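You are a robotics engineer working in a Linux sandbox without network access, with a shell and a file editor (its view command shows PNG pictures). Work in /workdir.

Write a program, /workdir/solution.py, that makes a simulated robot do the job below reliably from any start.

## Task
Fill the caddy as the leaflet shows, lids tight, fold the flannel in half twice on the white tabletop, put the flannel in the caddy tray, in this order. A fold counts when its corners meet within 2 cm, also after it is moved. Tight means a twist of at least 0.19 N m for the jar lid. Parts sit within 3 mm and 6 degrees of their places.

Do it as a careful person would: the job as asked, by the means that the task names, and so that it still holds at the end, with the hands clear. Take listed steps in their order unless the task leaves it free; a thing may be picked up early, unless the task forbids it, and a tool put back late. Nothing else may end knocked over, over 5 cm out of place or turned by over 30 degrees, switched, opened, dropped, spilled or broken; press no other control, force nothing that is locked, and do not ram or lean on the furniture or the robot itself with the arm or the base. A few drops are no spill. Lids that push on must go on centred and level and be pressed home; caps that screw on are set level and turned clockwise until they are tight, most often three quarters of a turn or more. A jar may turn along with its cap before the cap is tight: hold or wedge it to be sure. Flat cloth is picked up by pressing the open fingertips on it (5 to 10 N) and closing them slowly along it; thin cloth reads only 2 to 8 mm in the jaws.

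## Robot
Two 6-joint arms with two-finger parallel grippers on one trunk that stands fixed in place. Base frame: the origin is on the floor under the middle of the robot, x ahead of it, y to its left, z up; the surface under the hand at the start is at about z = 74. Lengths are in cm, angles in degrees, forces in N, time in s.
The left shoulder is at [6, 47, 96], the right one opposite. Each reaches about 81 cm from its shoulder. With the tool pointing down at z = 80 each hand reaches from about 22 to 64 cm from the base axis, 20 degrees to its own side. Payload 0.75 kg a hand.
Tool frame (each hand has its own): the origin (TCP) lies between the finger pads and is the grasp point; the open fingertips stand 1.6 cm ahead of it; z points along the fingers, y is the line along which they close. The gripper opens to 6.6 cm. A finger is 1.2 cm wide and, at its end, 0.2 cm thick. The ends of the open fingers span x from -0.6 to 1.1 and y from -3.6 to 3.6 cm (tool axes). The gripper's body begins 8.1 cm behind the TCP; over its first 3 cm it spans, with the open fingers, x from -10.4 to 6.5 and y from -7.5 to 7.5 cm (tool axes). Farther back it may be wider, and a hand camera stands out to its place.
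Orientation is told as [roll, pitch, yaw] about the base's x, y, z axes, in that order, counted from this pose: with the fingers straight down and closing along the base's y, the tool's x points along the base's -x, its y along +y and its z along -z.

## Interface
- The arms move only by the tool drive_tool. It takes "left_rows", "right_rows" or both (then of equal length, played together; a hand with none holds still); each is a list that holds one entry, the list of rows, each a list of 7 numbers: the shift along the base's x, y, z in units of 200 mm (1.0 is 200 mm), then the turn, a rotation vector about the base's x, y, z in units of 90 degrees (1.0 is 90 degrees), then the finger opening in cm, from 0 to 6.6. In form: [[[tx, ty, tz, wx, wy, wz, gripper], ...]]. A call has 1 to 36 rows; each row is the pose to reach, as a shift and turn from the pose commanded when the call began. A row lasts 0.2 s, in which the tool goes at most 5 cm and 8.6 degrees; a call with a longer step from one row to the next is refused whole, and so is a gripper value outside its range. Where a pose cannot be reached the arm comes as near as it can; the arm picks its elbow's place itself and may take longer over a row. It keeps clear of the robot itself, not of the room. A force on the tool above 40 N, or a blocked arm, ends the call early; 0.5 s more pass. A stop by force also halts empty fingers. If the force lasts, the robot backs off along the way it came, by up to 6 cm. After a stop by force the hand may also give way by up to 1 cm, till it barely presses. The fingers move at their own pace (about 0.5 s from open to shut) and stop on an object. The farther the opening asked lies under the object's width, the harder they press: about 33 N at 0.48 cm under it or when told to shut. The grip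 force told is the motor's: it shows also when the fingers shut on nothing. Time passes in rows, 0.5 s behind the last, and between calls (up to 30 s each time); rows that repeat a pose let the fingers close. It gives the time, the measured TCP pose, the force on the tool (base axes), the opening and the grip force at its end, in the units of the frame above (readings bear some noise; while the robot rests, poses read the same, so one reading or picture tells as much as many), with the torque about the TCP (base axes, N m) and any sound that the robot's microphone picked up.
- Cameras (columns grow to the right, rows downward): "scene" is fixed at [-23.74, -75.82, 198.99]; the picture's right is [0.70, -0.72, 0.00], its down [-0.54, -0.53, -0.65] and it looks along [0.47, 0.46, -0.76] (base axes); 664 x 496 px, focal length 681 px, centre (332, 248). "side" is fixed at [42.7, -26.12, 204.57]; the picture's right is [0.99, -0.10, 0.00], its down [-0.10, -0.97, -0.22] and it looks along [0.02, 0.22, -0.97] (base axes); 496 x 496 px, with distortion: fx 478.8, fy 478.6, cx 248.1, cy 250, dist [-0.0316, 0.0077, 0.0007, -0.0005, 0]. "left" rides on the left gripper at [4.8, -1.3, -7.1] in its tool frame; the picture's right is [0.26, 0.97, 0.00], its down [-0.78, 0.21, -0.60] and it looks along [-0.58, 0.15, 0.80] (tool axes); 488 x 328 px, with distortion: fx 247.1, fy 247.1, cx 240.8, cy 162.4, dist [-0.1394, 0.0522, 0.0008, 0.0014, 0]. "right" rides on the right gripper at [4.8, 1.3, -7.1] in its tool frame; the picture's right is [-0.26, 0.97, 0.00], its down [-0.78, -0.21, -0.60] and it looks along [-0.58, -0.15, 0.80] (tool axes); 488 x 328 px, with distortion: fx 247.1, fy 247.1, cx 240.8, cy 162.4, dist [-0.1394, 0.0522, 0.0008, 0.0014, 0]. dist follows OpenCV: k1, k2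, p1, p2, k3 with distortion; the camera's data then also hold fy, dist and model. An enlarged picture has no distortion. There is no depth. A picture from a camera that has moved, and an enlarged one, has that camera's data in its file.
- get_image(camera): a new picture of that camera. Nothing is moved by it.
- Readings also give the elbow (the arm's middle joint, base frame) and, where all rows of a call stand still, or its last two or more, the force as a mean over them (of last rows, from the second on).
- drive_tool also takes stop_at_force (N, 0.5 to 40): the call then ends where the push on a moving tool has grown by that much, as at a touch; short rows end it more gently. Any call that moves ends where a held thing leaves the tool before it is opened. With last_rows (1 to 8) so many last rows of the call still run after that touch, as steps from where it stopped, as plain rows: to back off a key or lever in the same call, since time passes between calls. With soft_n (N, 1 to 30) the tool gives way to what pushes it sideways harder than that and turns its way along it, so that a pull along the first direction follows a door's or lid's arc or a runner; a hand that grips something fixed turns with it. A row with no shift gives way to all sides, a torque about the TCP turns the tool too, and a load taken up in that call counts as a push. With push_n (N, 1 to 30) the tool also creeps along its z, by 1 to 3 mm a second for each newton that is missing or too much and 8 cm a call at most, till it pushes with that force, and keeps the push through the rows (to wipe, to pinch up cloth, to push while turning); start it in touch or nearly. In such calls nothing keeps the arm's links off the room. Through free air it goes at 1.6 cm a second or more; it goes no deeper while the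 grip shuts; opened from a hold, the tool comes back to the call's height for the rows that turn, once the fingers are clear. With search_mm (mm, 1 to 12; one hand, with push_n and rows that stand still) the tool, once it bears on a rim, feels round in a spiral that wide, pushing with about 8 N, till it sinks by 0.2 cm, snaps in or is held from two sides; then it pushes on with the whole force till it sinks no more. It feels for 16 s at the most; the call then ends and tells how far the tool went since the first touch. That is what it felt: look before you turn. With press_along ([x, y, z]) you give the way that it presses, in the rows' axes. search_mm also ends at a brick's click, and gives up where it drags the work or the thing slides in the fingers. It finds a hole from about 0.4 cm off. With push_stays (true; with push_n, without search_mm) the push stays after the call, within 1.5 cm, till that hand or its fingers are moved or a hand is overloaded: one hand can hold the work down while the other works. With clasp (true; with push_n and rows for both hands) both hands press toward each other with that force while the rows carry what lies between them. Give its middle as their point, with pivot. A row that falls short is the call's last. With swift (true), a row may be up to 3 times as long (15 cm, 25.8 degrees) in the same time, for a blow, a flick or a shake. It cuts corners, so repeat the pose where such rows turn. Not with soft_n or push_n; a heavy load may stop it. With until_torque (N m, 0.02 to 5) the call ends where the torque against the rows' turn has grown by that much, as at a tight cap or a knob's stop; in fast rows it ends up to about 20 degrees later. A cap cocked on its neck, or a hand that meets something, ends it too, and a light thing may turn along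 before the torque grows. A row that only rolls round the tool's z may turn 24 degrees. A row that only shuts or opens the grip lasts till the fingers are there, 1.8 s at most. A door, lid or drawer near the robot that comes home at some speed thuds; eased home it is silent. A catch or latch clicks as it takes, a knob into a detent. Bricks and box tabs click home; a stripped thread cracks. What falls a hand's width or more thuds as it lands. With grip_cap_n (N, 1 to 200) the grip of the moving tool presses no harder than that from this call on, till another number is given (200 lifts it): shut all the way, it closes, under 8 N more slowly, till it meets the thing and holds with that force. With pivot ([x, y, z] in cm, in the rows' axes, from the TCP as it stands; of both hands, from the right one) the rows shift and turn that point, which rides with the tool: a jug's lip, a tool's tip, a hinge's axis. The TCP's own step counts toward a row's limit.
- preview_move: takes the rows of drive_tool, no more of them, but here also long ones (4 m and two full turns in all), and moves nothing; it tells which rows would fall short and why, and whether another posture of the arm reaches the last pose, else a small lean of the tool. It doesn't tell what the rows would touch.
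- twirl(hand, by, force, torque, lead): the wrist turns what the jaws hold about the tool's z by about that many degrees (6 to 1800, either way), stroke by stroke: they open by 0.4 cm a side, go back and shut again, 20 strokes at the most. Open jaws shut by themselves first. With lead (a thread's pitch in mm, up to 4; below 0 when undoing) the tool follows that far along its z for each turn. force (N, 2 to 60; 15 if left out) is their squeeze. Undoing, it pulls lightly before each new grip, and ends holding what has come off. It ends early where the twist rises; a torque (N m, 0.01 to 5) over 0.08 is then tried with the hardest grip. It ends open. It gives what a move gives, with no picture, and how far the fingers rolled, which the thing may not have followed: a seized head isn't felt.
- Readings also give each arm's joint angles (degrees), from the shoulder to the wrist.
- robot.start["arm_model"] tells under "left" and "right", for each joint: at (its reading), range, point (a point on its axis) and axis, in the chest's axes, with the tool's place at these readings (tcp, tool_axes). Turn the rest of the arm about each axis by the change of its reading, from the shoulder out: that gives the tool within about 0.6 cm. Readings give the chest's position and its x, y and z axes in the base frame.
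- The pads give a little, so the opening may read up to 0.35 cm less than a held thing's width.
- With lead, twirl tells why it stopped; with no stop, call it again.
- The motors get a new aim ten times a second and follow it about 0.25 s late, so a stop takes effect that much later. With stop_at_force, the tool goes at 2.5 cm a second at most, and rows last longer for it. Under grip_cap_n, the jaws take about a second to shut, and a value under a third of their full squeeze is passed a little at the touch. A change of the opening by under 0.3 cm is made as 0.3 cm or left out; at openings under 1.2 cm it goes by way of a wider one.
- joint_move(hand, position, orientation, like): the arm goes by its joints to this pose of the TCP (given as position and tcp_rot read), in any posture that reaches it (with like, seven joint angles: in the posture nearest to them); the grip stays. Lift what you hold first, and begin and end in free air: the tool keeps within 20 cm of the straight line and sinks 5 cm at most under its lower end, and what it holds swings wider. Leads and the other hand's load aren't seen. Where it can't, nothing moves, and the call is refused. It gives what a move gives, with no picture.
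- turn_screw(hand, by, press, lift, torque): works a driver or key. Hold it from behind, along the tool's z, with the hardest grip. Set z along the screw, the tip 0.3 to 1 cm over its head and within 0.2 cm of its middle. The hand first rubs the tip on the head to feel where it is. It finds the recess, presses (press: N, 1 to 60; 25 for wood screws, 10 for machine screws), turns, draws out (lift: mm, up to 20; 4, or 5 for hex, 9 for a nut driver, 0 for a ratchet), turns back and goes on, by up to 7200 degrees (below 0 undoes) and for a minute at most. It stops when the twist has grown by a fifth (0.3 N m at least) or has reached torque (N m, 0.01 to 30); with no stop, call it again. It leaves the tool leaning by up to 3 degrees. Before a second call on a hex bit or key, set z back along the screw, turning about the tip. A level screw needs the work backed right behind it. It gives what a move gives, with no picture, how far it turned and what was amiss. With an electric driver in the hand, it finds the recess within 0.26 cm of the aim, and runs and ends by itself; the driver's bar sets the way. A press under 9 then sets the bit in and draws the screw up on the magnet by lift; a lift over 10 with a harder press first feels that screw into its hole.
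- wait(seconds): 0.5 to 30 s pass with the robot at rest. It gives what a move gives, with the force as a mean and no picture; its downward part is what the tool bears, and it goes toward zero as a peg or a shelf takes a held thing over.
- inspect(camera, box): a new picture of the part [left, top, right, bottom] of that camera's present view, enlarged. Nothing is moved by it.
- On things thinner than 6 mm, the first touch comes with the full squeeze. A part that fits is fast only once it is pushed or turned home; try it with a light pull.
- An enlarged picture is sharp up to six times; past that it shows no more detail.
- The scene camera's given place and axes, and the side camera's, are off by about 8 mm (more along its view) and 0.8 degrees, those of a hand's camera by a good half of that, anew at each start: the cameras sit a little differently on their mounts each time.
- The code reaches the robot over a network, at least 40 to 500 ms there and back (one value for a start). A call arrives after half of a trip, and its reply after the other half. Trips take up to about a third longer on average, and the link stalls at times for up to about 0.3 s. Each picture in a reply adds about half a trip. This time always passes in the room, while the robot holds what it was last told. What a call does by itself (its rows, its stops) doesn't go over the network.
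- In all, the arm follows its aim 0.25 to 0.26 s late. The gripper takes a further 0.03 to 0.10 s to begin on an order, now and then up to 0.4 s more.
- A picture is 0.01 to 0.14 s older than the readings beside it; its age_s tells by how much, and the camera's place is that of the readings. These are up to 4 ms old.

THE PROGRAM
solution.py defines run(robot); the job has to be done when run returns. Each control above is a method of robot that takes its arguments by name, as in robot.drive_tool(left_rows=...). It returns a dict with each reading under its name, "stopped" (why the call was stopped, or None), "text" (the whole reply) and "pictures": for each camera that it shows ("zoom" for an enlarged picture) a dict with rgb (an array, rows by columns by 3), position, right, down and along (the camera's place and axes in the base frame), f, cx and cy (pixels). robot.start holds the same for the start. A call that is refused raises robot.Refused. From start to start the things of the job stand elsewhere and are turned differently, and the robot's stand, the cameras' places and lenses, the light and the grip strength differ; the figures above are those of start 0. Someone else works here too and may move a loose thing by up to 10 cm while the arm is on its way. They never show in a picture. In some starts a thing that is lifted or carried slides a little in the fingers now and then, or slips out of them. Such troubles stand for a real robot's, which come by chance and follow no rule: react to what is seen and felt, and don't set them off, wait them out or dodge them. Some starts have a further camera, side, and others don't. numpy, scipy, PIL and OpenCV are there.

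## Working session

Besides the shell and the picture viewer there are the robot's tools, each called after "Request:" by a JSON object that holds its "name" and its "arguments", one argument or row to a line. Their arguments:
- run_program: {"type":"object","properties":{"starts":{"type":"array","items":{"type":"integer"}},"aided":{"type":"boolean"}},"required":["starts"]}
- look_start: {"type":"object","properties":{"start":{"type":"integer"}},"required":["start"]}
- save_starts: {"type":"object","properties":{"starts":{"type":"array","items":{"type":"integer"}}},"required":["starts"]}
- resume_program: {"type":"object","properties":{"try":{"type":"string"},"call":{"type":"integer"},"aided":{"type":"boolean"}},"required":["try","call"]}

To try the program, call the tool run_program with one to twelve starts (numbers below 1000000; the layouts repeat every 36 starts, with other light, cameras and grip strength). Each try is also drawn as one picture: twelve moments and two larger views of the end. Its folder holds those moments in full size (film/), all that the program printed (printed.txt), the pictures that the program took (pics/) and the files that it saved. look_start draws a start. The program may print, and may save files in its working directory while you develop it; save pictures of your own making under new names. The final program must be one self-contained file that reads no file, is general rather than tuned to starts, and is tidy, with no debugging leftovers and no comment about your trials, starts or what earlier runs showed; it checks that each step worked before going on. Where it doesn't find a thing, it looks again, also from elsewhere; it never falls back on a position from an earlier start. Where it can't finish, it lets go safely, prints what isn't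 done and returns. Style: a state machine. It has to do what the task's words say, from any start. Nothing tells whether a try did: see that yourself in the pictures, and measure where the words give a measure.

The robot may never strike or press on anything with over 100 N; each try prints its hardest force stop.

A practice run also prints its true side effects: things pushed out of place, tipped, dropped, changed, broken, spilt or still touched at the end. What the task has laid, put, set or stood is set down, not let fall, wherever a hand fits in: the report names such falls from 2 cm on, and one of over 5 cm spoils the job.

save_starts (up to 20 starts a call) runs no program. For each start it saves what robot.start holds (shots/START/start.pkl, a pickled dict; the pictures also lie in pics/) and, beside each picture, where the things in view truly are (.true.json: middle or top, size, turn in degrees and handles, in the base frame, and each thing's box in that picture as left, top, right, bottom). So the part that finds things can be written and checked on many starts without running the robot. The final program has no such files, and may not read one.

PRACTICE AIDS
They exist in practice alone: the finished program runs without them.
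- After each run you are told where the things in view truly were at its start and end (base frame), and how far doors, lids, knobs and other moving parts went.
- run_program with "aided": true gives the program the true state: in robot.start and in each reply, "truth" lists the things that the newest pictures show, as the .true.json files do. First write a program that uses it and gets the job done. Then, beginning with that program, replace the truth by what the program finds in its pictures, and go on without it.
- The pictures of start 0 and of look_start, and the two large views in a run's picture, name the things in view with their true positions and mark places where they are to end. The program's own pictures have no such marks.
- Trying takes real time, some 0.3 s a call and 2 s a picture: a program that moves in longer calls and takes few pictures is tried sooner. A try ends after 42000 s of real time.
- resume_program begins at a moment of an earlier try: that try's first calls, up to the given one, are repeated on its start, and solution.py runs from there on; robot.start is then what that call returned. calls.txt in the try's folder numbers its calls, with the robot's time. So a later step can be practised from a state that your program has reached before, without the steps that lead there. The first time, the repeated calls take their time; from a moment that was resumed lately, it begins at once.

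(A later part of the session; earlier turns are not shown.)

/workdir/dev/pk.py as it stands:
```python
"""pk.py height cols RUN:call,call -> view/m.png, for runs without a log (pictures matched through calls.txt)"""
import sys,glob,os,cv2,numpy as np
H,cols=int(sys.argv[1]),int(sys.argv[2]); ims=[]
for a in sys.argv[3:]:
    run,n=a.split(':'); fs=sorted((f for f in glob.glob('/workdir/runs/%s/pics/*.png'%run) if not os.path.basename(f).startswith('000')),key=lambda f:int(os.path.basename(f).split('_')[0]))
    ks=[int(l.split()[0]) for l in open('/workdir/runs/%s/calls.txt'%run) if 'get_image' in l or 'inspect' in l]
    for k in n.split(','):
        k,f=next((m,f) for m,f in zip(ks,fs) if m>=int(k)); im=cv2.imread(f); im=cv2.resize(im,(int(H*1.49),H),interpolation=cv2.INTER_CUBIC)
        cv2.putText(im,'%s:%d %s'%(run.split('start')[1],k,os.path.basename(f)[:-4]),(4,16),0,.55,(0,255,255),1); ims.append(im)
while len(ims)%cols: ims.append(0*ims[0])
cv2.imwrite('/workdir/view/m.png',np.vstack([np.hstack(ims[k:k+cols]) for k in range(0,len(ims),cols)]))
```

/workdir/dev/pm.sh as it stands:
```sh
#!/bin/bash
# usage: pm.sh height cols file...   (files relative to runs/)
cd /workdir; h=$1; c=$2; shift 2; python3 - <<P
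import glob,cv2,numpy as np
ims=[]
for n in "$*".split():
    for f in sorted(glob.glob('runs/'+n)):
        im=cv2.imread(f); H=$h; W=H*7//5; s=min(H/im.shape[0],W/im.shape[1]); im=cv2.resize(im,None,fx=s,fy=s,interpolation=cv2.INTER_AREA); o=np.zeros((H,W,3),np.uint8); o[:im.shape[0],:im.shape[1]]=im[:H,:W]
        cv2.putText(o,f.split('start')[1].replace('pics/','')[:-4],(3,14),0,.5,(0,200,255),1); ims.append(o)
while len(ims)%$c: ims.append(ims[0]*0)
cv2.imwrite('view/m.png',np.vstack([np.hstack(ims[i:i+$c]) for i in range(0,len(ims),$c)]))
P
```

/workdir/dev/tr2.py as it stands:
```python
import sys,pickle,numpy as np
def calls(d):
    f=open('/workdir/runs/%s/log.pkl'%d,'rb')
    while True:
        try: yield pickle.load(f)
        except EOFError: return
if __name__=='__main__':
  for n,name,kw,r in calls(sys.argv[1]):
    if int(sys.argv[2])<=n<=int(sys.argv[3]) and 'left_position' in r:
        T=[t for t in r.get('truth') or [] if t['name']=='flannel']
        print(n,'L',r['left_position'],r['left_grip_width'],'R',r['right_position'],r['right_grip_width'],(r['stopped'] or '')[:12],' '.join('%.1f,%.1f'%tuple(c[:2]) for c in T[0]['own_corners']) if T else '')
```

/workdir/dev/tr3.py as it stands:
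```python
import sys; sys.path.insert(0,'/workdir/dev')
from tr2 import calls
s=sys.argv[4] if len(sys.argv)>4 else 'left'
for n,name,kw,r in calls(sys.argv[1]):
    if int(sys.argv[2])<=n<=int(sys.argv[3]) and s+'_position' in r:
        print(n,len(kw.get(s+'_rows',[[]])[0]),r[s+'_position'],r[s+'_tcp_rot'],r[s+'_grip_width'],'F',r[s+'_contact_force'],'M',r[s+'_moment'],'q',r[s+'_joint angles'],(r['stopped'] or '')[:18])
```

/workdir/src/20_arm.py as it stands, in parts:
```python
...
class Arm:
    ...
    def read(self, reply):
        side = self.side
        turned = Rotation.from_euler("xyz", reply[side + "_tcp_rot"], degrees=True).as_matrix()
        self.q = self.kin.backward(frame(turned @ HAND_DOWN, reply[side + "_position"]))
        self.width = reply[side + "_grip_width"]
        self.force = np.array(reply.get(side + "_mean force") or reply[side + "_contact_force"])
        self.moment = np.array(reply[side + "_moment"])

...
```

```bash
cd /workdir && cat src/37_parts.py src/50_bench.py
```

```text
# ---------------------------------------------------------------- the loose parts

class Part:
    """A round part, described from the middle of its foot upward.

    Each entry of the profile is a radius, a height and the material of the
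    surface up to the next entry (None where its look varies). The fingertips
    hold it at the height hold, where the jaws read width; between them it can
    swing about the height pivot.
    """

    def __init__(self, name, colour, hold, width, *profile):
        self.name, self.colour, self.hold, self.width = name, colour, hold, width
        self.radii, self.heights = np.array([entry[:2] for entry in profile], float).T
        self.heights += 1e-3 * np.arange(len(profile))
        self.materials = np.array([entry[2] or "?" for entry in profile[:-1]] + [""])
        self.radius, self.top = self.radii.max(), self.heights.max()
        self.pivot = self.heights[np.isclose(2 * self.radii, width)].max()
        levels = np.linspace(0, len(profile) - 1, 4 * len(profile) - 3)
        rings = {(round(np.interp(k, range(len(profile)), self.radii), 1),
                  round(2 * np.interp(k, range(len(profile)), self.heights)) / 2) for k in levels}
        self.skin = np.vstack([with_height(circle(round(5 * r) + 4) * r, min(z, self.top)) for r, z in sorted(rings)])
        self.outline = np.vstack([with_height(circle(10) * 1.06 * r, z)
                                  for r, z in zip(self.radii, self.heights) if r > 0.5])

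    def first_hit(self, eye, points):
        """For rays from the eye: where they meet the part (1 is at the point), and what material."""
        rise, way = np.diff(self.heights), (points - eye)[:, None]
        slope = np.diff(self.radii) / rise
        r0, r1 = self.radii[:-1] + slope * (eye[2] - self.heights[:-1]), slope * way[..., 2]
        a, b = (way[..., :2] ** 2).sum(-1) - r1 ** 2, way[..., :2] @ eye[:2] - r0 * r1
        square = b * b - a * (eye[:2] @ eye[:2] - r0 ** 2)
        far = (np.multiply.outer([-1, 1], np.sqrt(np.maximum(square, 0))) - b) / np.where(a == 0, 1e-9, a)
        share = (eye[2] + far * way[..., 2] - self.heights[:-1]) / rise
        far = np.where((square >= 0) & (share >= 0) & (share <= 1), far, np.inf).min(0)
        return far.min(1), self.materials[np.where(np.isfinite(far.min(1)), far.argmin(1), -1)]

    def contours(self, eye):
        """Points, with their tangents, on the profile's circles and on the outlines of its walls."""
        points, along = [], []
        for k, (r, z) in enumerate(zip(self.radii, self.heights)):
            if r > 0.2:
                ring = circle(round(16 * r) + 16)
                points.append(with_height(ring * r, z))
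                along.append(np.cross(UP, with_height(ring, 0.0)))
            if k and abs(z - self.heights[k - 1]) > 0.4:
                slope = (r - self.radii[k - 1]) / (z - self.heights[k - 1])
                cosine = (r + slope * (eye[2] - z)) / max(length(eye[:2]), 1e-6)
                for side in (-1, 1) if abs(cosine) < 1 else ():
                    out = toward(heading(eye) + side * math.acos(cosine))
                    ends = out * self.radii[k - 1:k + 1, None] + UP * self.heights[k - 1:k + 1, None]
                    line = np.linspace(*ends, round(3 * length(ends[1] - ends[0])) + 3)[1:-1]
                    points.append(line)
                    along.append(np.tile(unit(ends[1] - ends[0]), (len(line), 1)))
        return np.vstack(points), np.vstack(along)

    def edges(self, view, pose, lowest=0.0):
        """The part's edges, from that height up, that this camera can see."""
        eye = carry(inverse(pose), view.eye)
        points, along = self.contours(eye)
        across, distance = unit(np.cross(along, points - eye)), length(points - eye)
        pixel = across * (distance / view.focal[0])[:, None]
        (inner, outer), further = ([self.first_hit(eye, points + side * step * pixel)[1] for side in (-1, 1)]
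                                   for step in (0.2, 1.2))
        keep = (((self.first_hit(eye, points)[0] - 1) * distance > -0.1) & (inner != outer)
                & (inner == further[0]) & (outer == further[1]) & (inner != "?") & (outer != "?")
                & (points[:, 2] >= lowest))
        swap = inner == ""
        return Edges(points[keep], along[keep], np.where(swap[:, None], -across, across)[keep],
                     np.where(swap, outer, inner)[keep], np.where(swap, inner, outer)[keep])


JAR = Part("jar", "shade", 2.8, 5.2,
           (0, 0, "grey"), (2.52, 0, "grey"), (2.6, 0.1, "grey"), (2.6, 4.35, "white"), (2.42, 4.6, "grey"),
           (2.42, 5.6, "white"), (2.17, 5.6, "grey"), (2.17, 0.3, "grey"), (0, 0.3, None))
SIEVE = Part("sieve", "red", 3.8, 1.36,
             (0, 0, "red"), (1.85, 0, "red"), (1.93, 1.4, "red"), (1.8, 1.47, "red"), (0.3, 0.3, "red"),
             (0.3, 3.45, "red"), (0.68, 3.45, "red"), (0.68, 4.6, "red"), (0.58, 4.7, "red"), (0, 4.7, None))
LID = Part("lid", "deep teal", 0.35, 5.6,
           (0, 0, "teal"), (2.8, 0, "teal"), (2.8, 1.4, "teal"), (2.7, 1.5, "teal"), (0, 1.5, None))
BOTTLE = Part("bottle", "deep blue", 4.6, 3.2,
              (0, 0, "blue"), (1.5, 0, "blue"), (1.6, 0.12, "blue"), (1.6, 2.9, None), (1.6, 5.9, "blue"),
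              (1.6, 6.9, "blue"), (1.48, 7.25, "blue"), (1.15, 7.55, "blue"), (0.8, 7.6, "light"),
              (0.8, 8.3, "light"), (0.3, 8.3, "light"), (0.24, 9.0, "light"), (0, 9.0, None))
CAP = Part("cap", "deep yellow", 0.45, 2.2,
           (0, 0, "yellow"), (1.1, 0, "yellow"), (1.1, 1.78, "yellow"), (0.98, 1.9, "yellow"), (0, 1.9, None))
LOUPE = Part("loupe", "black", 3.2, 4.1,
             (0, 0, "slate"), (1.5, 0, "slate"), (1.5, 1.75, None), (1.5, 2.25, "slate"), (1.52, 2.4, "slate"),
             (2.05, 4.3, "slate"), (2.0, 4.4, "slate"), (1.85, 4.4, None), (0, 1.0, None))
BRUSH = Part("brush", "lit beech", 3.4, 1.6,
             (0, 0, "beech"), (0.7, 0, "beech"), (0.8, 0.15, "beech"), (0.8, 5.4, "beech"), (0.68, 5.85, None),
             (0.66, 7.15, "black"), (0.82, 9.0, "black"), (0, 9.1, None))
PARTS = (JAR, SIEVE, LID, BOTTLE, CAP, LOUPE, BRUSH)


def colour_blobs(view, part):
    """Places of patches that have the part's colour and about its size; stout cores first, then the largest."""
    mask = (view.material(part.colour) * view.clear > 0.5).astype(np.uint8)
    span = max(3, round(0.8 * part.radius * view.focal[0] / max(view.eye[2] - TABLE_Z, 10.0)))
    whole, found = part.radius * (2 * part.top + math.pi * part.radius), []
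    for patches in (cv2.morphologyEx(mask, cv2.MORPH_OPEN, cv2.getStructuringElement(cv2.MORPH_ELLIPSE, (span, span))),
                    cv2.morphologyEx(mask, cv2.MORPH_CLOSE, np.ones((3, 3), np.uint8))):
        _, _, stats, middles = cv2.connectedComponentsWithStats(patches)
        places = view.on_level(middles[1:], TABLE_Z + part.top / 2)
        areas = stats[1:, cv2.CC_STAT_AREA] * (length(places - view.eye) / view.focal[0]) ** 2
        found += [places[k] for k in np.argsort(-areas) if 0.02 * whole < areas[k] < 2.5 * whole
                  and all(length(places[k] - other) > 0.5 for other in found)]
    return found


def fit_standing(view, part, place, doubt, height_doubt=0.12):
    """Fit the upright part near a place that is off by up to doubt cm."""
    pose = frame(None, place)
    reach = view.focal[0] * doubt / length(place + part.top / 2 * UP - view.eye)
    if reach > 8:
        middle = place + part.top / 2 * UP
        shift = best_shift(view, pose, part.edges(view, pose), reach)
        pose = shifted(pose, view.on_level(view.project(middle) + shift, middle[2]) - middle)
    reaches = [r for r in (12, 8, 5) if r < reach / 2] + [4, 3, 2]
    return fit_model([view], part.edges, lambda v: shifted(pose, v), [1.0, 1.0, height_doubt], reaches)


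def convinces(fit, part, expected=False):
    """Whether enough of the part's edges were found; shadows easily pass for the white jar's."""
    return fit.support > (0.27 if expected else 0.58 if part is JAR else 0.42) and fit.count >= (60 if part is JAR else 15)


def merit(fit):
    return fit.support * fit.count ** 0.5
# ---------------------------------------------------------------- what stands where

# Where each part's foot belongs, in the caddy's frame.
SEATS = {part: np.array([*HOLES[hole][:2], HOLE_FLOOR + rise]) for part, hole, rise in (
    (JAR, "jar", 0.0), (SIEVE, "jar", 0.4), (LID, "jar", 4.5), (BOTTLE, "bottle", 0.0),
    (CAP, "bottle", 7.7), (LOUPE, "loupe", 0.0), (BRUSH, "brush", 0.0))}
CADDY_RIM = with_height(rectangle(CADDY_HALF, 30)[0], CADDY_TOP)

# The gripper's rail, bracket, camera and wrist as boxes (tool axes): lowest and highest x, half width, back and front z.
HAND_BOXES = ((-3.5, 3.5, 7.5, -12.0, -8.1), (-10.4, 0.0, 3.5, -14.0, -8.1), (2.5, 6.8, 3.7, -11.0, -6.0),
              (-4.0, 4.0, 4.0, -24.0, -8.1))
HAND_CORNERS = np.array([(x, side * y, z) for x, y, z in (
    (-10.4, 4, -8.1), (-10.4, 3, -14), (6.8, 4, -6), (-3, 7.5, -8.1), (3, 7.5, -8.1), (0, 4, 1.6)) for side in (-1, 1)])


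def box_points(boxes, count):
    return np.array([point for low, high, half, back, front in boxes for point in itertools.product(
        np.linspace(low, high, count), np.linspace(-half, half, count + 1), np.linspace(back, front, count))])


HAND_SKIN = box_points(HAND_BOXES, 4)

# What the robot keeps off its own platform and waist joints: rail, bracket, camera, open fingers and wrist.
GUARDED = box_points(((-1.1, 1.1, 6.7, -12.2, -7.6), (-10.4, 0.0, 3.5, -13.0, -9.3), (2.5, 4.8, 1.0, -11.0, -7.4),
                      (-1.1, 1.5, 4.8, -8.0, -1.8), (-3.0, 3.0, 3.0, -24.0, -9.0)), 6)
PLATFORM_EDGE, PLATFORM_TOP, WAIST_RADIUS = 19.4, 84.6, 10.0


def hand_gap(points, width):
    """How far the hand, open that wide, stays from points given in its own frame."""
    x, y, z = points[:, 0], np.abs(points[:, 1]), points[:, 2]
    low, high, thick = (np.interp(-z, -FINGER[:, 0], FINGER[:, k]) for k in (1, 2, 3))
    boxes = ((low, high, width / 2 + thick, -8.1, FINGER[0, 0]), *HAND_BOXES)
    return min(np.max([a - x, x - b, y - half, back - z, z - front], axis=0).min(initial=9.0)
               for a, b, half, back, front in boxes)


class Bench:
    """The parts' places, and a map of where the tabletop is bare or covered by the flannel."""

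    STEP = 0.4

    def __init__(self, eyes):
        self.eyes = eyes
        self.loose = {}
        self.seated = []
        self.grid = table_grid(self.STEP)
        self.bare = np.zeros(self.grid.shape[:2], bool)
        self.cloth = np.zeros(self.grid.shape[:2], bool)
        self.sharpness = np.zeros(self.grid.shape[:2])
        self.far = np.array([58.0, 63.0])

    def seat(self, part):
        return carry(self.eyes.caddy, SEATS[part])

    def standing(self, but=()):
        """Each known part with the place of its foot."""
        places = {**self.loose, **{part: self.seat(part) for part in self.seated}}
        return {part: place for part, place in places.items() if part not in but}

    def hide_parts(self, view, but=()):
        for part, place in self.standing(but).items():
            view.hide(part.outline + place)

    def caddy_rim(self):
        return carry(self.eyes.caddy, CADDY_RIM)

    def obstacles(self, but=(), caddy=True):
        return np.vstack([self.caddy_rim() if caddy else np.zeros((0, 3))]
                         + [part.skin + place for part, place in self.standing(but).items()])

    def room_gap(self, pose):
        """How far the hand stays inside the space above the things; far below zero if it meets the robot."""
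        x, y, z = carry(pose, HAND_CORNERS).T
        guarded = carry(pose, GUARDED)
        gap = min((guarded[:, ::2] - (PLATFORM_EDGE, PLATFORM_TOP)).max(1).min(),
                  *(length((guarded - arm.kin.shoulder)[:, :2]).min() - WAIST_RADIUS for arm in self.eyes.rig.arms))
        far = self.far[0] if self.eyes.caddy is None else max(self.far[0], self.caddy_rim()[:, 0].max() + 1.0)
        return -9.0 if gap < 0 else min((far + 0.3 * (z - TABLE_Z) - x).min() + 1.0, (self.far[1] - y).min() + 1.0,
                                        gap + 0.9)

    def chart(self, view):
        """Enter what a picture shows of the tabletop, where it shows it best."""
        uv = view.project(self.grid)
        sight = self.grid - view.eye
        sharpness = ((sample(view.clear, uv) > 0.99) * (unit(sight) @ view.pose[:3, 2] > 0.6)
                     * np.abs(sight[..., 2]) / length(sight) ** 2)
        better = sharpness > self.sharpness
        self.bare[better] = sample(view.material("table"), uv)[better] > 0.5
        self.cloth[better] = sample(view.material("purple"), uv)[better] > 0.5
        self.sharpness[better] = sharpness[better]

    def cloth_under(self, part):
        """The flannel's middle if the part's foot reaches onto the flannel as charted, else None."""
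        count, labels, stats, _ = cv2.connectedComponentsWithStats(self.cloth.astype(np.uint8))
        if count < 2:
            return None
        box = cv2.minAreaRect(self.grid[labels == 1 + stats[1:, cv2.CC_STAT_AREA].argmax(), :2].astype(np.float32))
        inside = cv2.pointPolygonTest(cv2.boxPoints(box), self.loose[part][:2].tolist(), True)
        dbg('UNDER', part.name, -inside - part.radius)  #dbg
        return at_height(box[0], TABLE_Z) if inside > -part.radius - self.STEP else None

    def detect(self, view, part):
        """The best fit of a loose, upright part anywhere in the picture, or None."""
        fits = []
        for place in [p for p in colour_blobs(view, part)
                      if self.may_stand_at(p) and angle_between(view.eye - p, UP) < 52][:8]:
            fit = fit_standing(view, part, at_height(place, TABLE_Z), 1.0 + part.top / 5)
            if convinces(fit, part) and self.may_stand_at(fit.pose[:3, 3]):
                fits.append(fit)
        return max(fits, key=merit, default=None)

    def may_stand_at(self, place):
        in_caddy = np.all(np.abs(carry(inverse(self.eyes.caddy), place)[:2]) < CADDY_HALF)
        return 18.0 < place[0] < 72.0 and -45.0 < place[1] < 68.0 and not in_caddy

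    def put(self, part, place):
        self.loose[part] = at_height(place, TABLE_Z)
        self.far = np.maximum(self.far, place[:2] + [part.radius + 2.0, 3.6])

    def free_spots(self, part):
        """Places where the part could stand within both hands' reach, the handiest first."""
        size = 2 * math.ceil((part.radius + 0.6) / self.STEP) + 1
        disc = cv2.getStructuringElement(cv2.MORPH_ELLIPSE, (size, size))
        bare = cv2.morphologyEx(self.bare.astype(np.uint8), cv2.MORPH_CLOSE, np.ones((3, 3), np.uint8))
        on_bare, on_top = (cv2.erode(mask, disc)[::3, ::3] > 0 for mask in (bare, bare | self.cloth))
        spots = self.grid[::3, ::3]
        reach = np.max([length((spots - arm.kin.shoulder)[..., :2]) for arm in self.eyes.rig.arms], axis=0)
        cost = np.maximum(reach, 54.0) + 0.05 * reach + 12.0 * ~on_bare + np.maximum(26.0 - spots[..., 0], 0)
        for other, place in self.standing([part]).items():
            cost += 3.0 * np.maximum(5.0 + other.radius + part.radius / 2 - length((spots - place)[..., :2]), 0)
        off_caddy = (np.abs(carry(inverse(self.eyes.caddy), spots)[..., :2]) - CADDY_HALF).max(-1)
        usable = on_top & (reach < 64.0) & (off_caddy > part.radius + 2.5)
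        return spots[usable][np.argsort(cost[usable])]
```

```bash
cd /workdir && python3 - <<'E'
import glob,re,numpy as np
D={}
for f in sorted(glob.glob('runs/1[456]*/debug.txt')):
    L=open(f).read().split('\n'); part=None
    for i,l in enumerate(L):
        if l.startswith('enter '): part=l.split()[1]; fz=float(re.findall(r'\[([^\]]*)\]',l)[-1].split()[2])
        if l.startswith('down '):
            D.setdefault(part,[]).append((float(l.split()[1]),float(re.findall(r'\[([^\]]*)\]',l)[-1].split()[2]),fz,f[5:20]))
        if re.match(r'SLID (?!left|right)',l):
            nxt=next((x for x in L[i:] if x.startswith(('down','set_down'))),'')
            print(f[5:20],l,'|',L[i-1].split(']')[-1],'|',nxt[:16])
for p,v in D.items():
    a=np.array([x[:3] for x in v]); print(p,len(a),'above',np.percentile(a[:,0],[0,5,50,95,100]).round(2),'F',np.percentile(a[:,1],[0,5,50,95,100]).round(1),[x for x in sorted(v)[:3]])
E
python3 dev/pk.py 300 4 162_start10033:402,405,408,411 2>&1 | tail -1; ls runs/162_start10033/*brush*.jpg
```

```text
141_start3615/d SLID jar 0.69 7.69 6.57 7.69 |  0.73 110 | set_down 0.14 [ 
141_start3615/d SLID jar 2.4 0.09 0.12 0.08 |  0.04 6 | 
141_start3615/d SLID jar 2.44 0.07 0.1 0.1 |  0.03 5 | 
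141_start3615/d SLID jar 1.96 0.05 0.1 0.12 |  0.02 4 | 
141_start3616/d SLID brush 0.41 1.6 1.74 1.74 |  0.46 12 | down 0.23 -0.2 [
141_start3618/d SLID jar 1.28 0.18 0.17 0.2 |  0.06 10 | 
141_start3618/d SLID jar 0.77 0.13 0.17 0.17 |  0.05 8 | 
141_start3618/d SLID jar 1.22 0.18 0.15 0.12 |  0.06 10 | 
141_start3620/d SLID bottle 0.84 1.44 0.32 1.44 |  0.32 20 | set_down -0.18 [
141_start3620/d SLID loupe 0.37 4.17 0.28 0.46 |  0.69 37 | set_down -0.19 [
145_start3607/d SLID jar 0.55 6.4 2.34 3.15 |  0.65 96 | set_down 0.38 [-
145_start3620/d SLID bottle 1.22 1.75 0.12 0.28 |  0.36 24 | set_down -0.06 [
145_start3620/d SLID bottle 1.15 2.49 0.17 0.34 |  0.45 30 | set_down -0.06 [
146_start3601/d SLID jar 0.5 7.16 4.16 5.59 |  0.69 109 | down 0.25 -0.2 [
146_start3626/d SLID bottle 0.93 2.83 3.73 3.97 |  0.49 34 | set_down -0.04 [
146_start3629/d SLID jar 0.74 3.39 2.11 3.28 |  0.43 62 | set_down 0.19 [-
147_start7212/d SLID bottle 0.89 5.2 2.87 2.66 |  0.74 50 | set_down -0.06 [
147_start7217/d SLID jar 0.72 4.36 1.84 2.43 |  0.51 72 | set_down 0.33 [ 
156_start10015/ SLID brush 0.46 0.0 0.11 0.11 |  0.0 0 | down -0.21 -0.2 
156_start10015/ SLID brush 1.96 0.0 0.03 0.03 |  0.0 0 | down -0.21 -0.2 
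161_start10023/ SLID jar 1.23 5.95 2.8 2.3 |  0.62 91 | set_down 0.02 [-
161_start10026/ SLID jar 1.01 2.68 4.47 4.27 |  0.36 54 | set_down 0.18 [ 
162_start10033/ SLID brush 2.5 3.19 3.92 3.92 |  0.73 19 | down -0.18 -0.2 
162_start10035/ SLID bottle 2.42 0.96 1.84 3.15 |  0.3 10 | set_down -0.06 [
162_start10037/ SLID jar 0.7 3.26 3.11 4.02 |  0.41 64 | set_down 0.34 [-
162_start10040/ SLID jar 0.68 2.97 2.25 1.69 |  0.39 57 | set_down 0.07 [ 
162_start10040/ SLID jar 0.48 2.74 1.54 1.6 |  0.37 54 | set_down 0.07 [ 
162_start10040/ SLID jar 0.54 4.39 4.22 3.9 |  0.5 77 | set_down 0.07 [ 
162_start10040/ SLID jar 1.01 5.42 2.74 2.95 |  0.59 84 | set_down 0.09 [-
162_start10041/ SLID jar 0.47 4.36 2.79 4.36 |  0.51 74 | set_down 0.29 [ 
162_start10041/ SLID loupe 2.05 1.39 1.26 0.85 |  0.35 16 | set_down -0.58 [
162_start10042/ SLID jar 0.4 2.49 2.16 2.07 |  0.36 49 | set_down 0.11 [ 
jar 74 above [0.15 0.19 0.28 0.54 0.61] F [ 9.6 11.8 17.  21.9 25. ] [(0.15, 16.5, 3.5, '145_start3603/d'), (0.15, 17.7, 3.7, '146_start3610/d'), (0.17, 16.6, 4.2, '141_start3625/d')]
sieve 72 above [-0.38 -0.15 -0.03  0.12  0.21] F [1.5 2.7 3.7 4.7 5.9] [(-0.38, 3.2, 3.8, '156_start10017/'), (-0.2, 2.9, 3.5, '162_start10039/'), (-0.2, 3.1, 2.7, '141_start3619/d')]
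bottle 70 above [-0.01  0.04  0.13  0.25  0.31] F [ 6.   8.2 12.  18.8 21.1] [(-0.01, 10.2, 3.1, '146_start3609/d'), (0.01, 6.0, 2.9, '147_start7233/d'), (0.01, 10.8, 3.6, '161_start10030/')]
cap 70 above [0.04 0.09 0.2  0.32 0.34] F [11.9 14.2 17.2 19.8 22.5] [(0.04, 16.4, 6.3, '161_start10021/'), (0.06, 16.6, 5.1, '161_start10028/'), (0.08, 17.4, 11.1, '145_start3600/d')]
loupe 70 above [0.09 0.15 0.23 0.33 0.41] F [ 8.1 10.7 14.9 20.3 23.6] [(0.09, 14.5, 4.2, '147_start7217/d'), (0.13, 12.0, 4.7, '162_start10044/'), (0.14, 8.1, 4.9, '146_start3610/d')]
brush 68 above [-0.21  0.03  0.17  0.25  0.32] F [ 3.   7.4 13.  17.5 20.6] [(-0.21, 4.4, 6.2, '156_start10015/'), (-0.18, 3.0, 5.0, '162_start10033/'), (-0.01, 5.9, 3.5, '146_start3626/d')]
runs/162_start10033/058_pick_brush.jpg
runs/162_start10033/059_hold_brush.jpg
runs/162_start10033/060_hold_brush.jpg
runs/162_start10033/061_pick_brush.jpg
runs/162_start10033/062_hold_brush.jpg
runs/162_start10033/063_hold_brush.jpg
runs/162_start10033/064_hold_brush.jpg
runs/162_start10033/066_done_brush.jpg
runs/162_start10033/071_done_brush.jpg
runs/162_start10033/076_done_brush.jpg
runs/162_start10033/081_done_brush.jpg
runs/162_start10033/086_done_brush.jpg
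runs/162_start10033/091_done_brush.jpg
```

```bash
cd /workdir && for s in 10044 10037 10036 10041; do echo $s; grep -A12 "end SPREAD" runs/162_start$s/debug.txt | grep -vE "^(caddy_view|unmoved|OUT)" | cut -c1-330 | tail -11; done; ls runs/162_start10044/*.jpg | grep -v "_[a-z]*_[a-z]*.jpg" | xargs -n1 basename | tr '\n' ' '
```

```text
10044
 | seen err 0.3 -0.3 yaw 3 | laid Q-tip 0.2 -1.3 2.7 Emoved 0.9 0.7 missL -0.3 -0.4 0.0 missR 0.1 0.9 0.7 | L Q-E -3.7 0.2 4.0 Em 1.0 0.7 Rm -0.0 -0.0 0.1 | R Q-E 0.5 0.8 0.4 Em 1.1 0.7 Rm 5.0 0.0 1.4 | end SPREAD 1.18 Q-E 0.5 0.8 0.4 Emoved 1.1 0.7
SEEN 518 2 [44.4  3.4 10. ] [15.4 14.5 14.5 14.7] [1.  0.7 0.8 1. ] true spread 1.18 x [ 0.2  0.4 -0.1 -0.5] y [ 0.2  0.5 -0.4 -0.3]
DOWN right [0.62 0.   0.94 0.69] [0.22 0.19 0.05 0.39]
SLID right [-3.2 -7.6  4.6] [-0.12 -0.04  0.03]
 | slid moved [[0.0, 0.0], [0.0, 0.0], [0.0, 0.0], [0.0, 0.0]]SCOOP right 0.25 0.33
 | scoop 0.35 pushed -0.7 -0.4 -1.0 -1.4 | hang 10.4 true 9.0 9.8 10.0 9.8unmoved 0.9 38 [ 0.15  0.22 -0.36]
TRAY [-1. -0.] (-1, 0, 0)
UNCURL -30.0
 | tray SPREAD 2.68 along 6.9 7.0 6.3 4.8 side 6.8 6.6 7.3 8.1 z 1.5
SEEN 550 2 [ 48.6 -27.2 -72.9] [14.7 15.1 15.6 14.7] [1.  0.9 0.9 1. ] true spread 2.68 x [ 0.6  0.7 -1.4  0. ] y [ 0.5  0.6 -1.  -0.1]
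TRUE soaking jar [-6.52 -9.99  3.6 ] [32.7, -26.7, 77.6] 0 [74.8, 80.4]
10037
 | seen err 0.6 1.0 yaw 9 | laid Q-tip -0.4 -2.2 2.8 Emoved 1.1 1.5 missL -0.1 -0.3 0.3 missR -0.3 0.4 0.8 | L Q-E -4.8 -1.0 4.2 Em 1.2 1.5 Rm 0.1 0.1 -0.1 | R Q-E -0.6 0.3 0.2 Em 1.3 1.5 Rm 4.2 -0.2 -0.2 | end SPREAD 0.95 Q-E -0.6 0.3 0.2 Emoved 1.3 1.5
SEEN 572 2 [43.4  6.7 15.3] [15.4 14.2 14.1 14.2] [1.  0.8 0.9 1. ] true spread 0.95 x [-0.5  0.   0.2  0.3] y [-0.2  0.6 -0.3 -0.1]
DOWN right [0.56 0.   0.81 0.62] [0.95 0.19 0.2  0.46]
SLID right [ -5.  -12.1   5.6] [-0.12  0.11  0.03]
 | slid moved [[0.0, 0.0], [0.0, 0.0], [0.0, 0.0], [0.0, 0.0]]SCOOP right 0.27 0.42
 | scoop 0.42 pushed -2.4 -1.8 -1.1 -1.0 | hang 10.0 true 8.0 9.8 10.1 10.5unmoved 0.82 31 [ 0.01  0.02 -0.19]
TRAY [-1. -0.] (-1, 0, 0)
UNCURL -30.0
 | tray SPREAD 1.79 along 5.6 6.9 6.2 6.4 side 7.7 6.5 7.8 7.7 z 1.5
SEEN 604 2 [ 45.2 -24.4 -92.3] [15.  15.1 15.4 14.3] [1.  1.  0.9 1. ] true spread 1.79 x [-0.7  0.5  0.   0.1] y [-0.4  1.  -0.4 -0.2]
TRUE soaking jar [-6.29 -9.99  3.6 ] [28.4, -20.2, 77.6] 0 [74.8, 80.4]
10036
 | seen err 0.4 -0.2 yaw 7 | laid Q-tip -0.1 -1.0 2.7 Emoved 1.0 0.8 missL -0.1 -0.5 0.3 missR -0.7 0.7 0.5 | L Q-E -4.8 -0.4 3.7 Em 1.1 0.8 Rm 0.2 -0.0 -0.0 | R Q-E -0.9 0.9 1.0 Em 0.8 0.4 Rm 4.3 0.4 1.2 | end SPREAD 1.97 Q-E -0.9 0.9 1.0 Emoved 0.8 0.4
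SEEN 646 2 [43.8  4.7 11.8] [15.4 14.9 14.4 13.9] [1.  0.7 0.8 1. ] true spread 1.97 x [-0.5 -0.3  0.4  0.3] y [ 0.   1.  -0.6 -0.4]
DOWN right [0.56 0.   1.   0.62] [0.38 0.49 0.22 0.12]
SLID right [ -7.6 -14.6   7.5] [0.26 0.02 0.03]
 | slid moved [[0.0, 0.0], [0.0, 0.0], [0.0, 0.0], [0.0, 0.0]]SCOOP right 0.15 0.42
 | scoop 0.42 pushed -1.3 -1.2 0.3 0.3 | hang 10.0 true 7.6 10.1 10.1 10.4unmoved 0.94 48 [-0.03  0.1  -0.28]
TRAY [-1.  0.] (-1, 0, 0)
UNCURL -30.0
 | tray SPREAD 3.27 along 5.9 8.1 7.5 7.5 side 6.2 3.7 5.2 5.6 z 1.4
SEEN 681 2 [  52.   -30.8 -116. ] [15.3 15.6 15.2 14.3] [1.  0.9 0.9 1. ] true spread 3.27 x [-1.2  0.7  0.2  0.3] y [-1.1  1.5 -0.  -0.4]
DRAG [  51.98  -30.84 -116.  ] [  50.41  -29.88 -111.34] [(0, 10, 1.0)]
10041
 | seen err -0.2 -0.1 yaw 8 | laid Q-tip 0.2 -1.2 2.9 Emoved 1.3 1.6 missL -0.2 -0.3 0.1 missR -0.6 0.3 0.2 | L Q-E -5.4 -1.0 3.6 Em 1.3 1.6 Rm 0.1 0.0 -0.0 | R Q-E -2.1 -0.5 1.2 Em 1.9 1.9 Rm 4.3 -0.0 0.6 | end SPREAD 3.20 Q-E -2.1 -0.5 1.2 Emoved 1.9 1.9
SEEN 633 2 [44.2  4.1 19.1] [15.7 14.8 14.6 15. ] [1.  0.8 0.9 1. ] true spread 3.20 x [-0.4 -1.8  1.   1.1] y [ 0.8 -0.5 -0.3  0. ]
DOWN right [0.62 0.   0.94 0.69] [0.23 0.55 0.51 0.7 ]
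SLID right [ -5.2 -10.5   6.9] [ 0.05  0.07 -0.03]
 | slid moved [[0.0, 0.0], [0.0, 0.0], [0.0, 0.0], [0.0, 0.0]]SCOOP right -0.24 0.4
 | scoop 0.40 pushed -2.6 -1.3 0.0 0.2 | hang 10.1 true 6.3 7.9 9.9 10.5unmoved 0.94 50 [ 0.34 -0.03 -0.12]
TRAY [ 1. -0.] (-1, 0, 0)
UNCURL -30.0
 | tray SPREAD 1.84 along 4.1 4.8 5.6 5.8 side 7.4 7.2 8.0 7.6 z 1.7
SEEN 668 2 [  43.5  -29.6 -125.4] [15.2 15.1 14.7 14.6] [1. 1. 1. 1.] true spread 1.84 x [-1.  -0.4  0.7  0.7] y [-0.1  0.3 -0.3  0.2]
DRAG [  43.52  -29.56 -125.42] [  42.59  -29.15 -110.18] [(0, 0, 1.0)]
back.jpg clamp.jpg end.jpg grip.jpg hang.jpg laid.jpg lslid1.jpg ramp.jpg scoop.jpg slid.jpg tray.jpg under.jpg 
```

```bash
cd /workdir && dev/pm.sh 330 5 162_start10044/{end,scoop,hang,tray,laid}.jpg 162_start10037/{end,scoop,hang,tray,laid}.jpg 162_start10036/{end,scoop,hang,tray,laid}.jpg 162_start10041/{end,ramp,under,back,laid}.jpg; python3 dev/tr3.py 162_start10044 536 548 right | cut -c1-110; grep -n "get_image\|inspect" runs/162_start10044/calls.txt | tail -12 | cut -c1-100
```

```text
537 23 [35.36, -0.71, 93.05] [-8.4, -1.6, 99.8] 0.31 F [-5.3, -9.5, -2.7] M [0.24, -0.25, 0.0] q [59.6, 36.7, 
539 18 [38.02, -35.53, 105.12] [2.3, 0.0, 15.4] 0.29 F [1.8, 0.2, -4.4] M [0.0, -0.32, 0.04] q [18.3, -3.7, 0.
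541 12 [50.18, -41.41, 92.88] [7.2, -0.7, 21.1] 0.29 F [0.3, 0.1, 3.3] M [-0.08, 0.22, 0.08] q [4.1, 21.2, 0.0
542 22 [50.1, -41.53, 92.6] [7.6, -0.6, 20.5] 0.29 F [12.6, -0.5, -0.1] M [0.14, 0.31, 0.02] q [3.8, 21.2, 0.0
543 24 [48.38, -25.23, 77.59] [-8.5, 0.1, 20.0] 0.29 F [-6.8, -4.7, 3.7] M [0.05, -0.2, 0.12] q [30.6, 40.2, 0
544 7 [47.32, -23.04, 78.07] [-8.3, 0.4, 20.0] 6.05 F [-3.0, -2.8, -3.6] M [0.12, -0.21, 0.1] q [33.5, 40.3, 0
545 7 [46.75, -21.48, 85.04] [-8.3, 0.3, 20.3] 6.05 F [1.2, 1.0, -6.6] M [0.09, -0.27, 0.1] q [35.3, 34.0, 0.0
547 8 [37.69, -28.5, 105.1] [2.3, 0.4, 15.2] 6.05 F [1.6, 1.7, -4.6] M [0.02, -0.24, -0.01] q [29.0, 1.3, 0.0,
514:514 906.4 s inspect
518:518 920.6 s get_image
520:520 923.1 s get_image
522:522 929.0 s get_image
532:532 950.7 s get_image
536:536 960.0 s get_image
538:538 965.6 s inspect
540:540 970.3 s get_image
546:546 988.8 s inspect
548:548 991.5 s get_image
550:550 993.4 s get_image
552:552 996.0 s get_image
```

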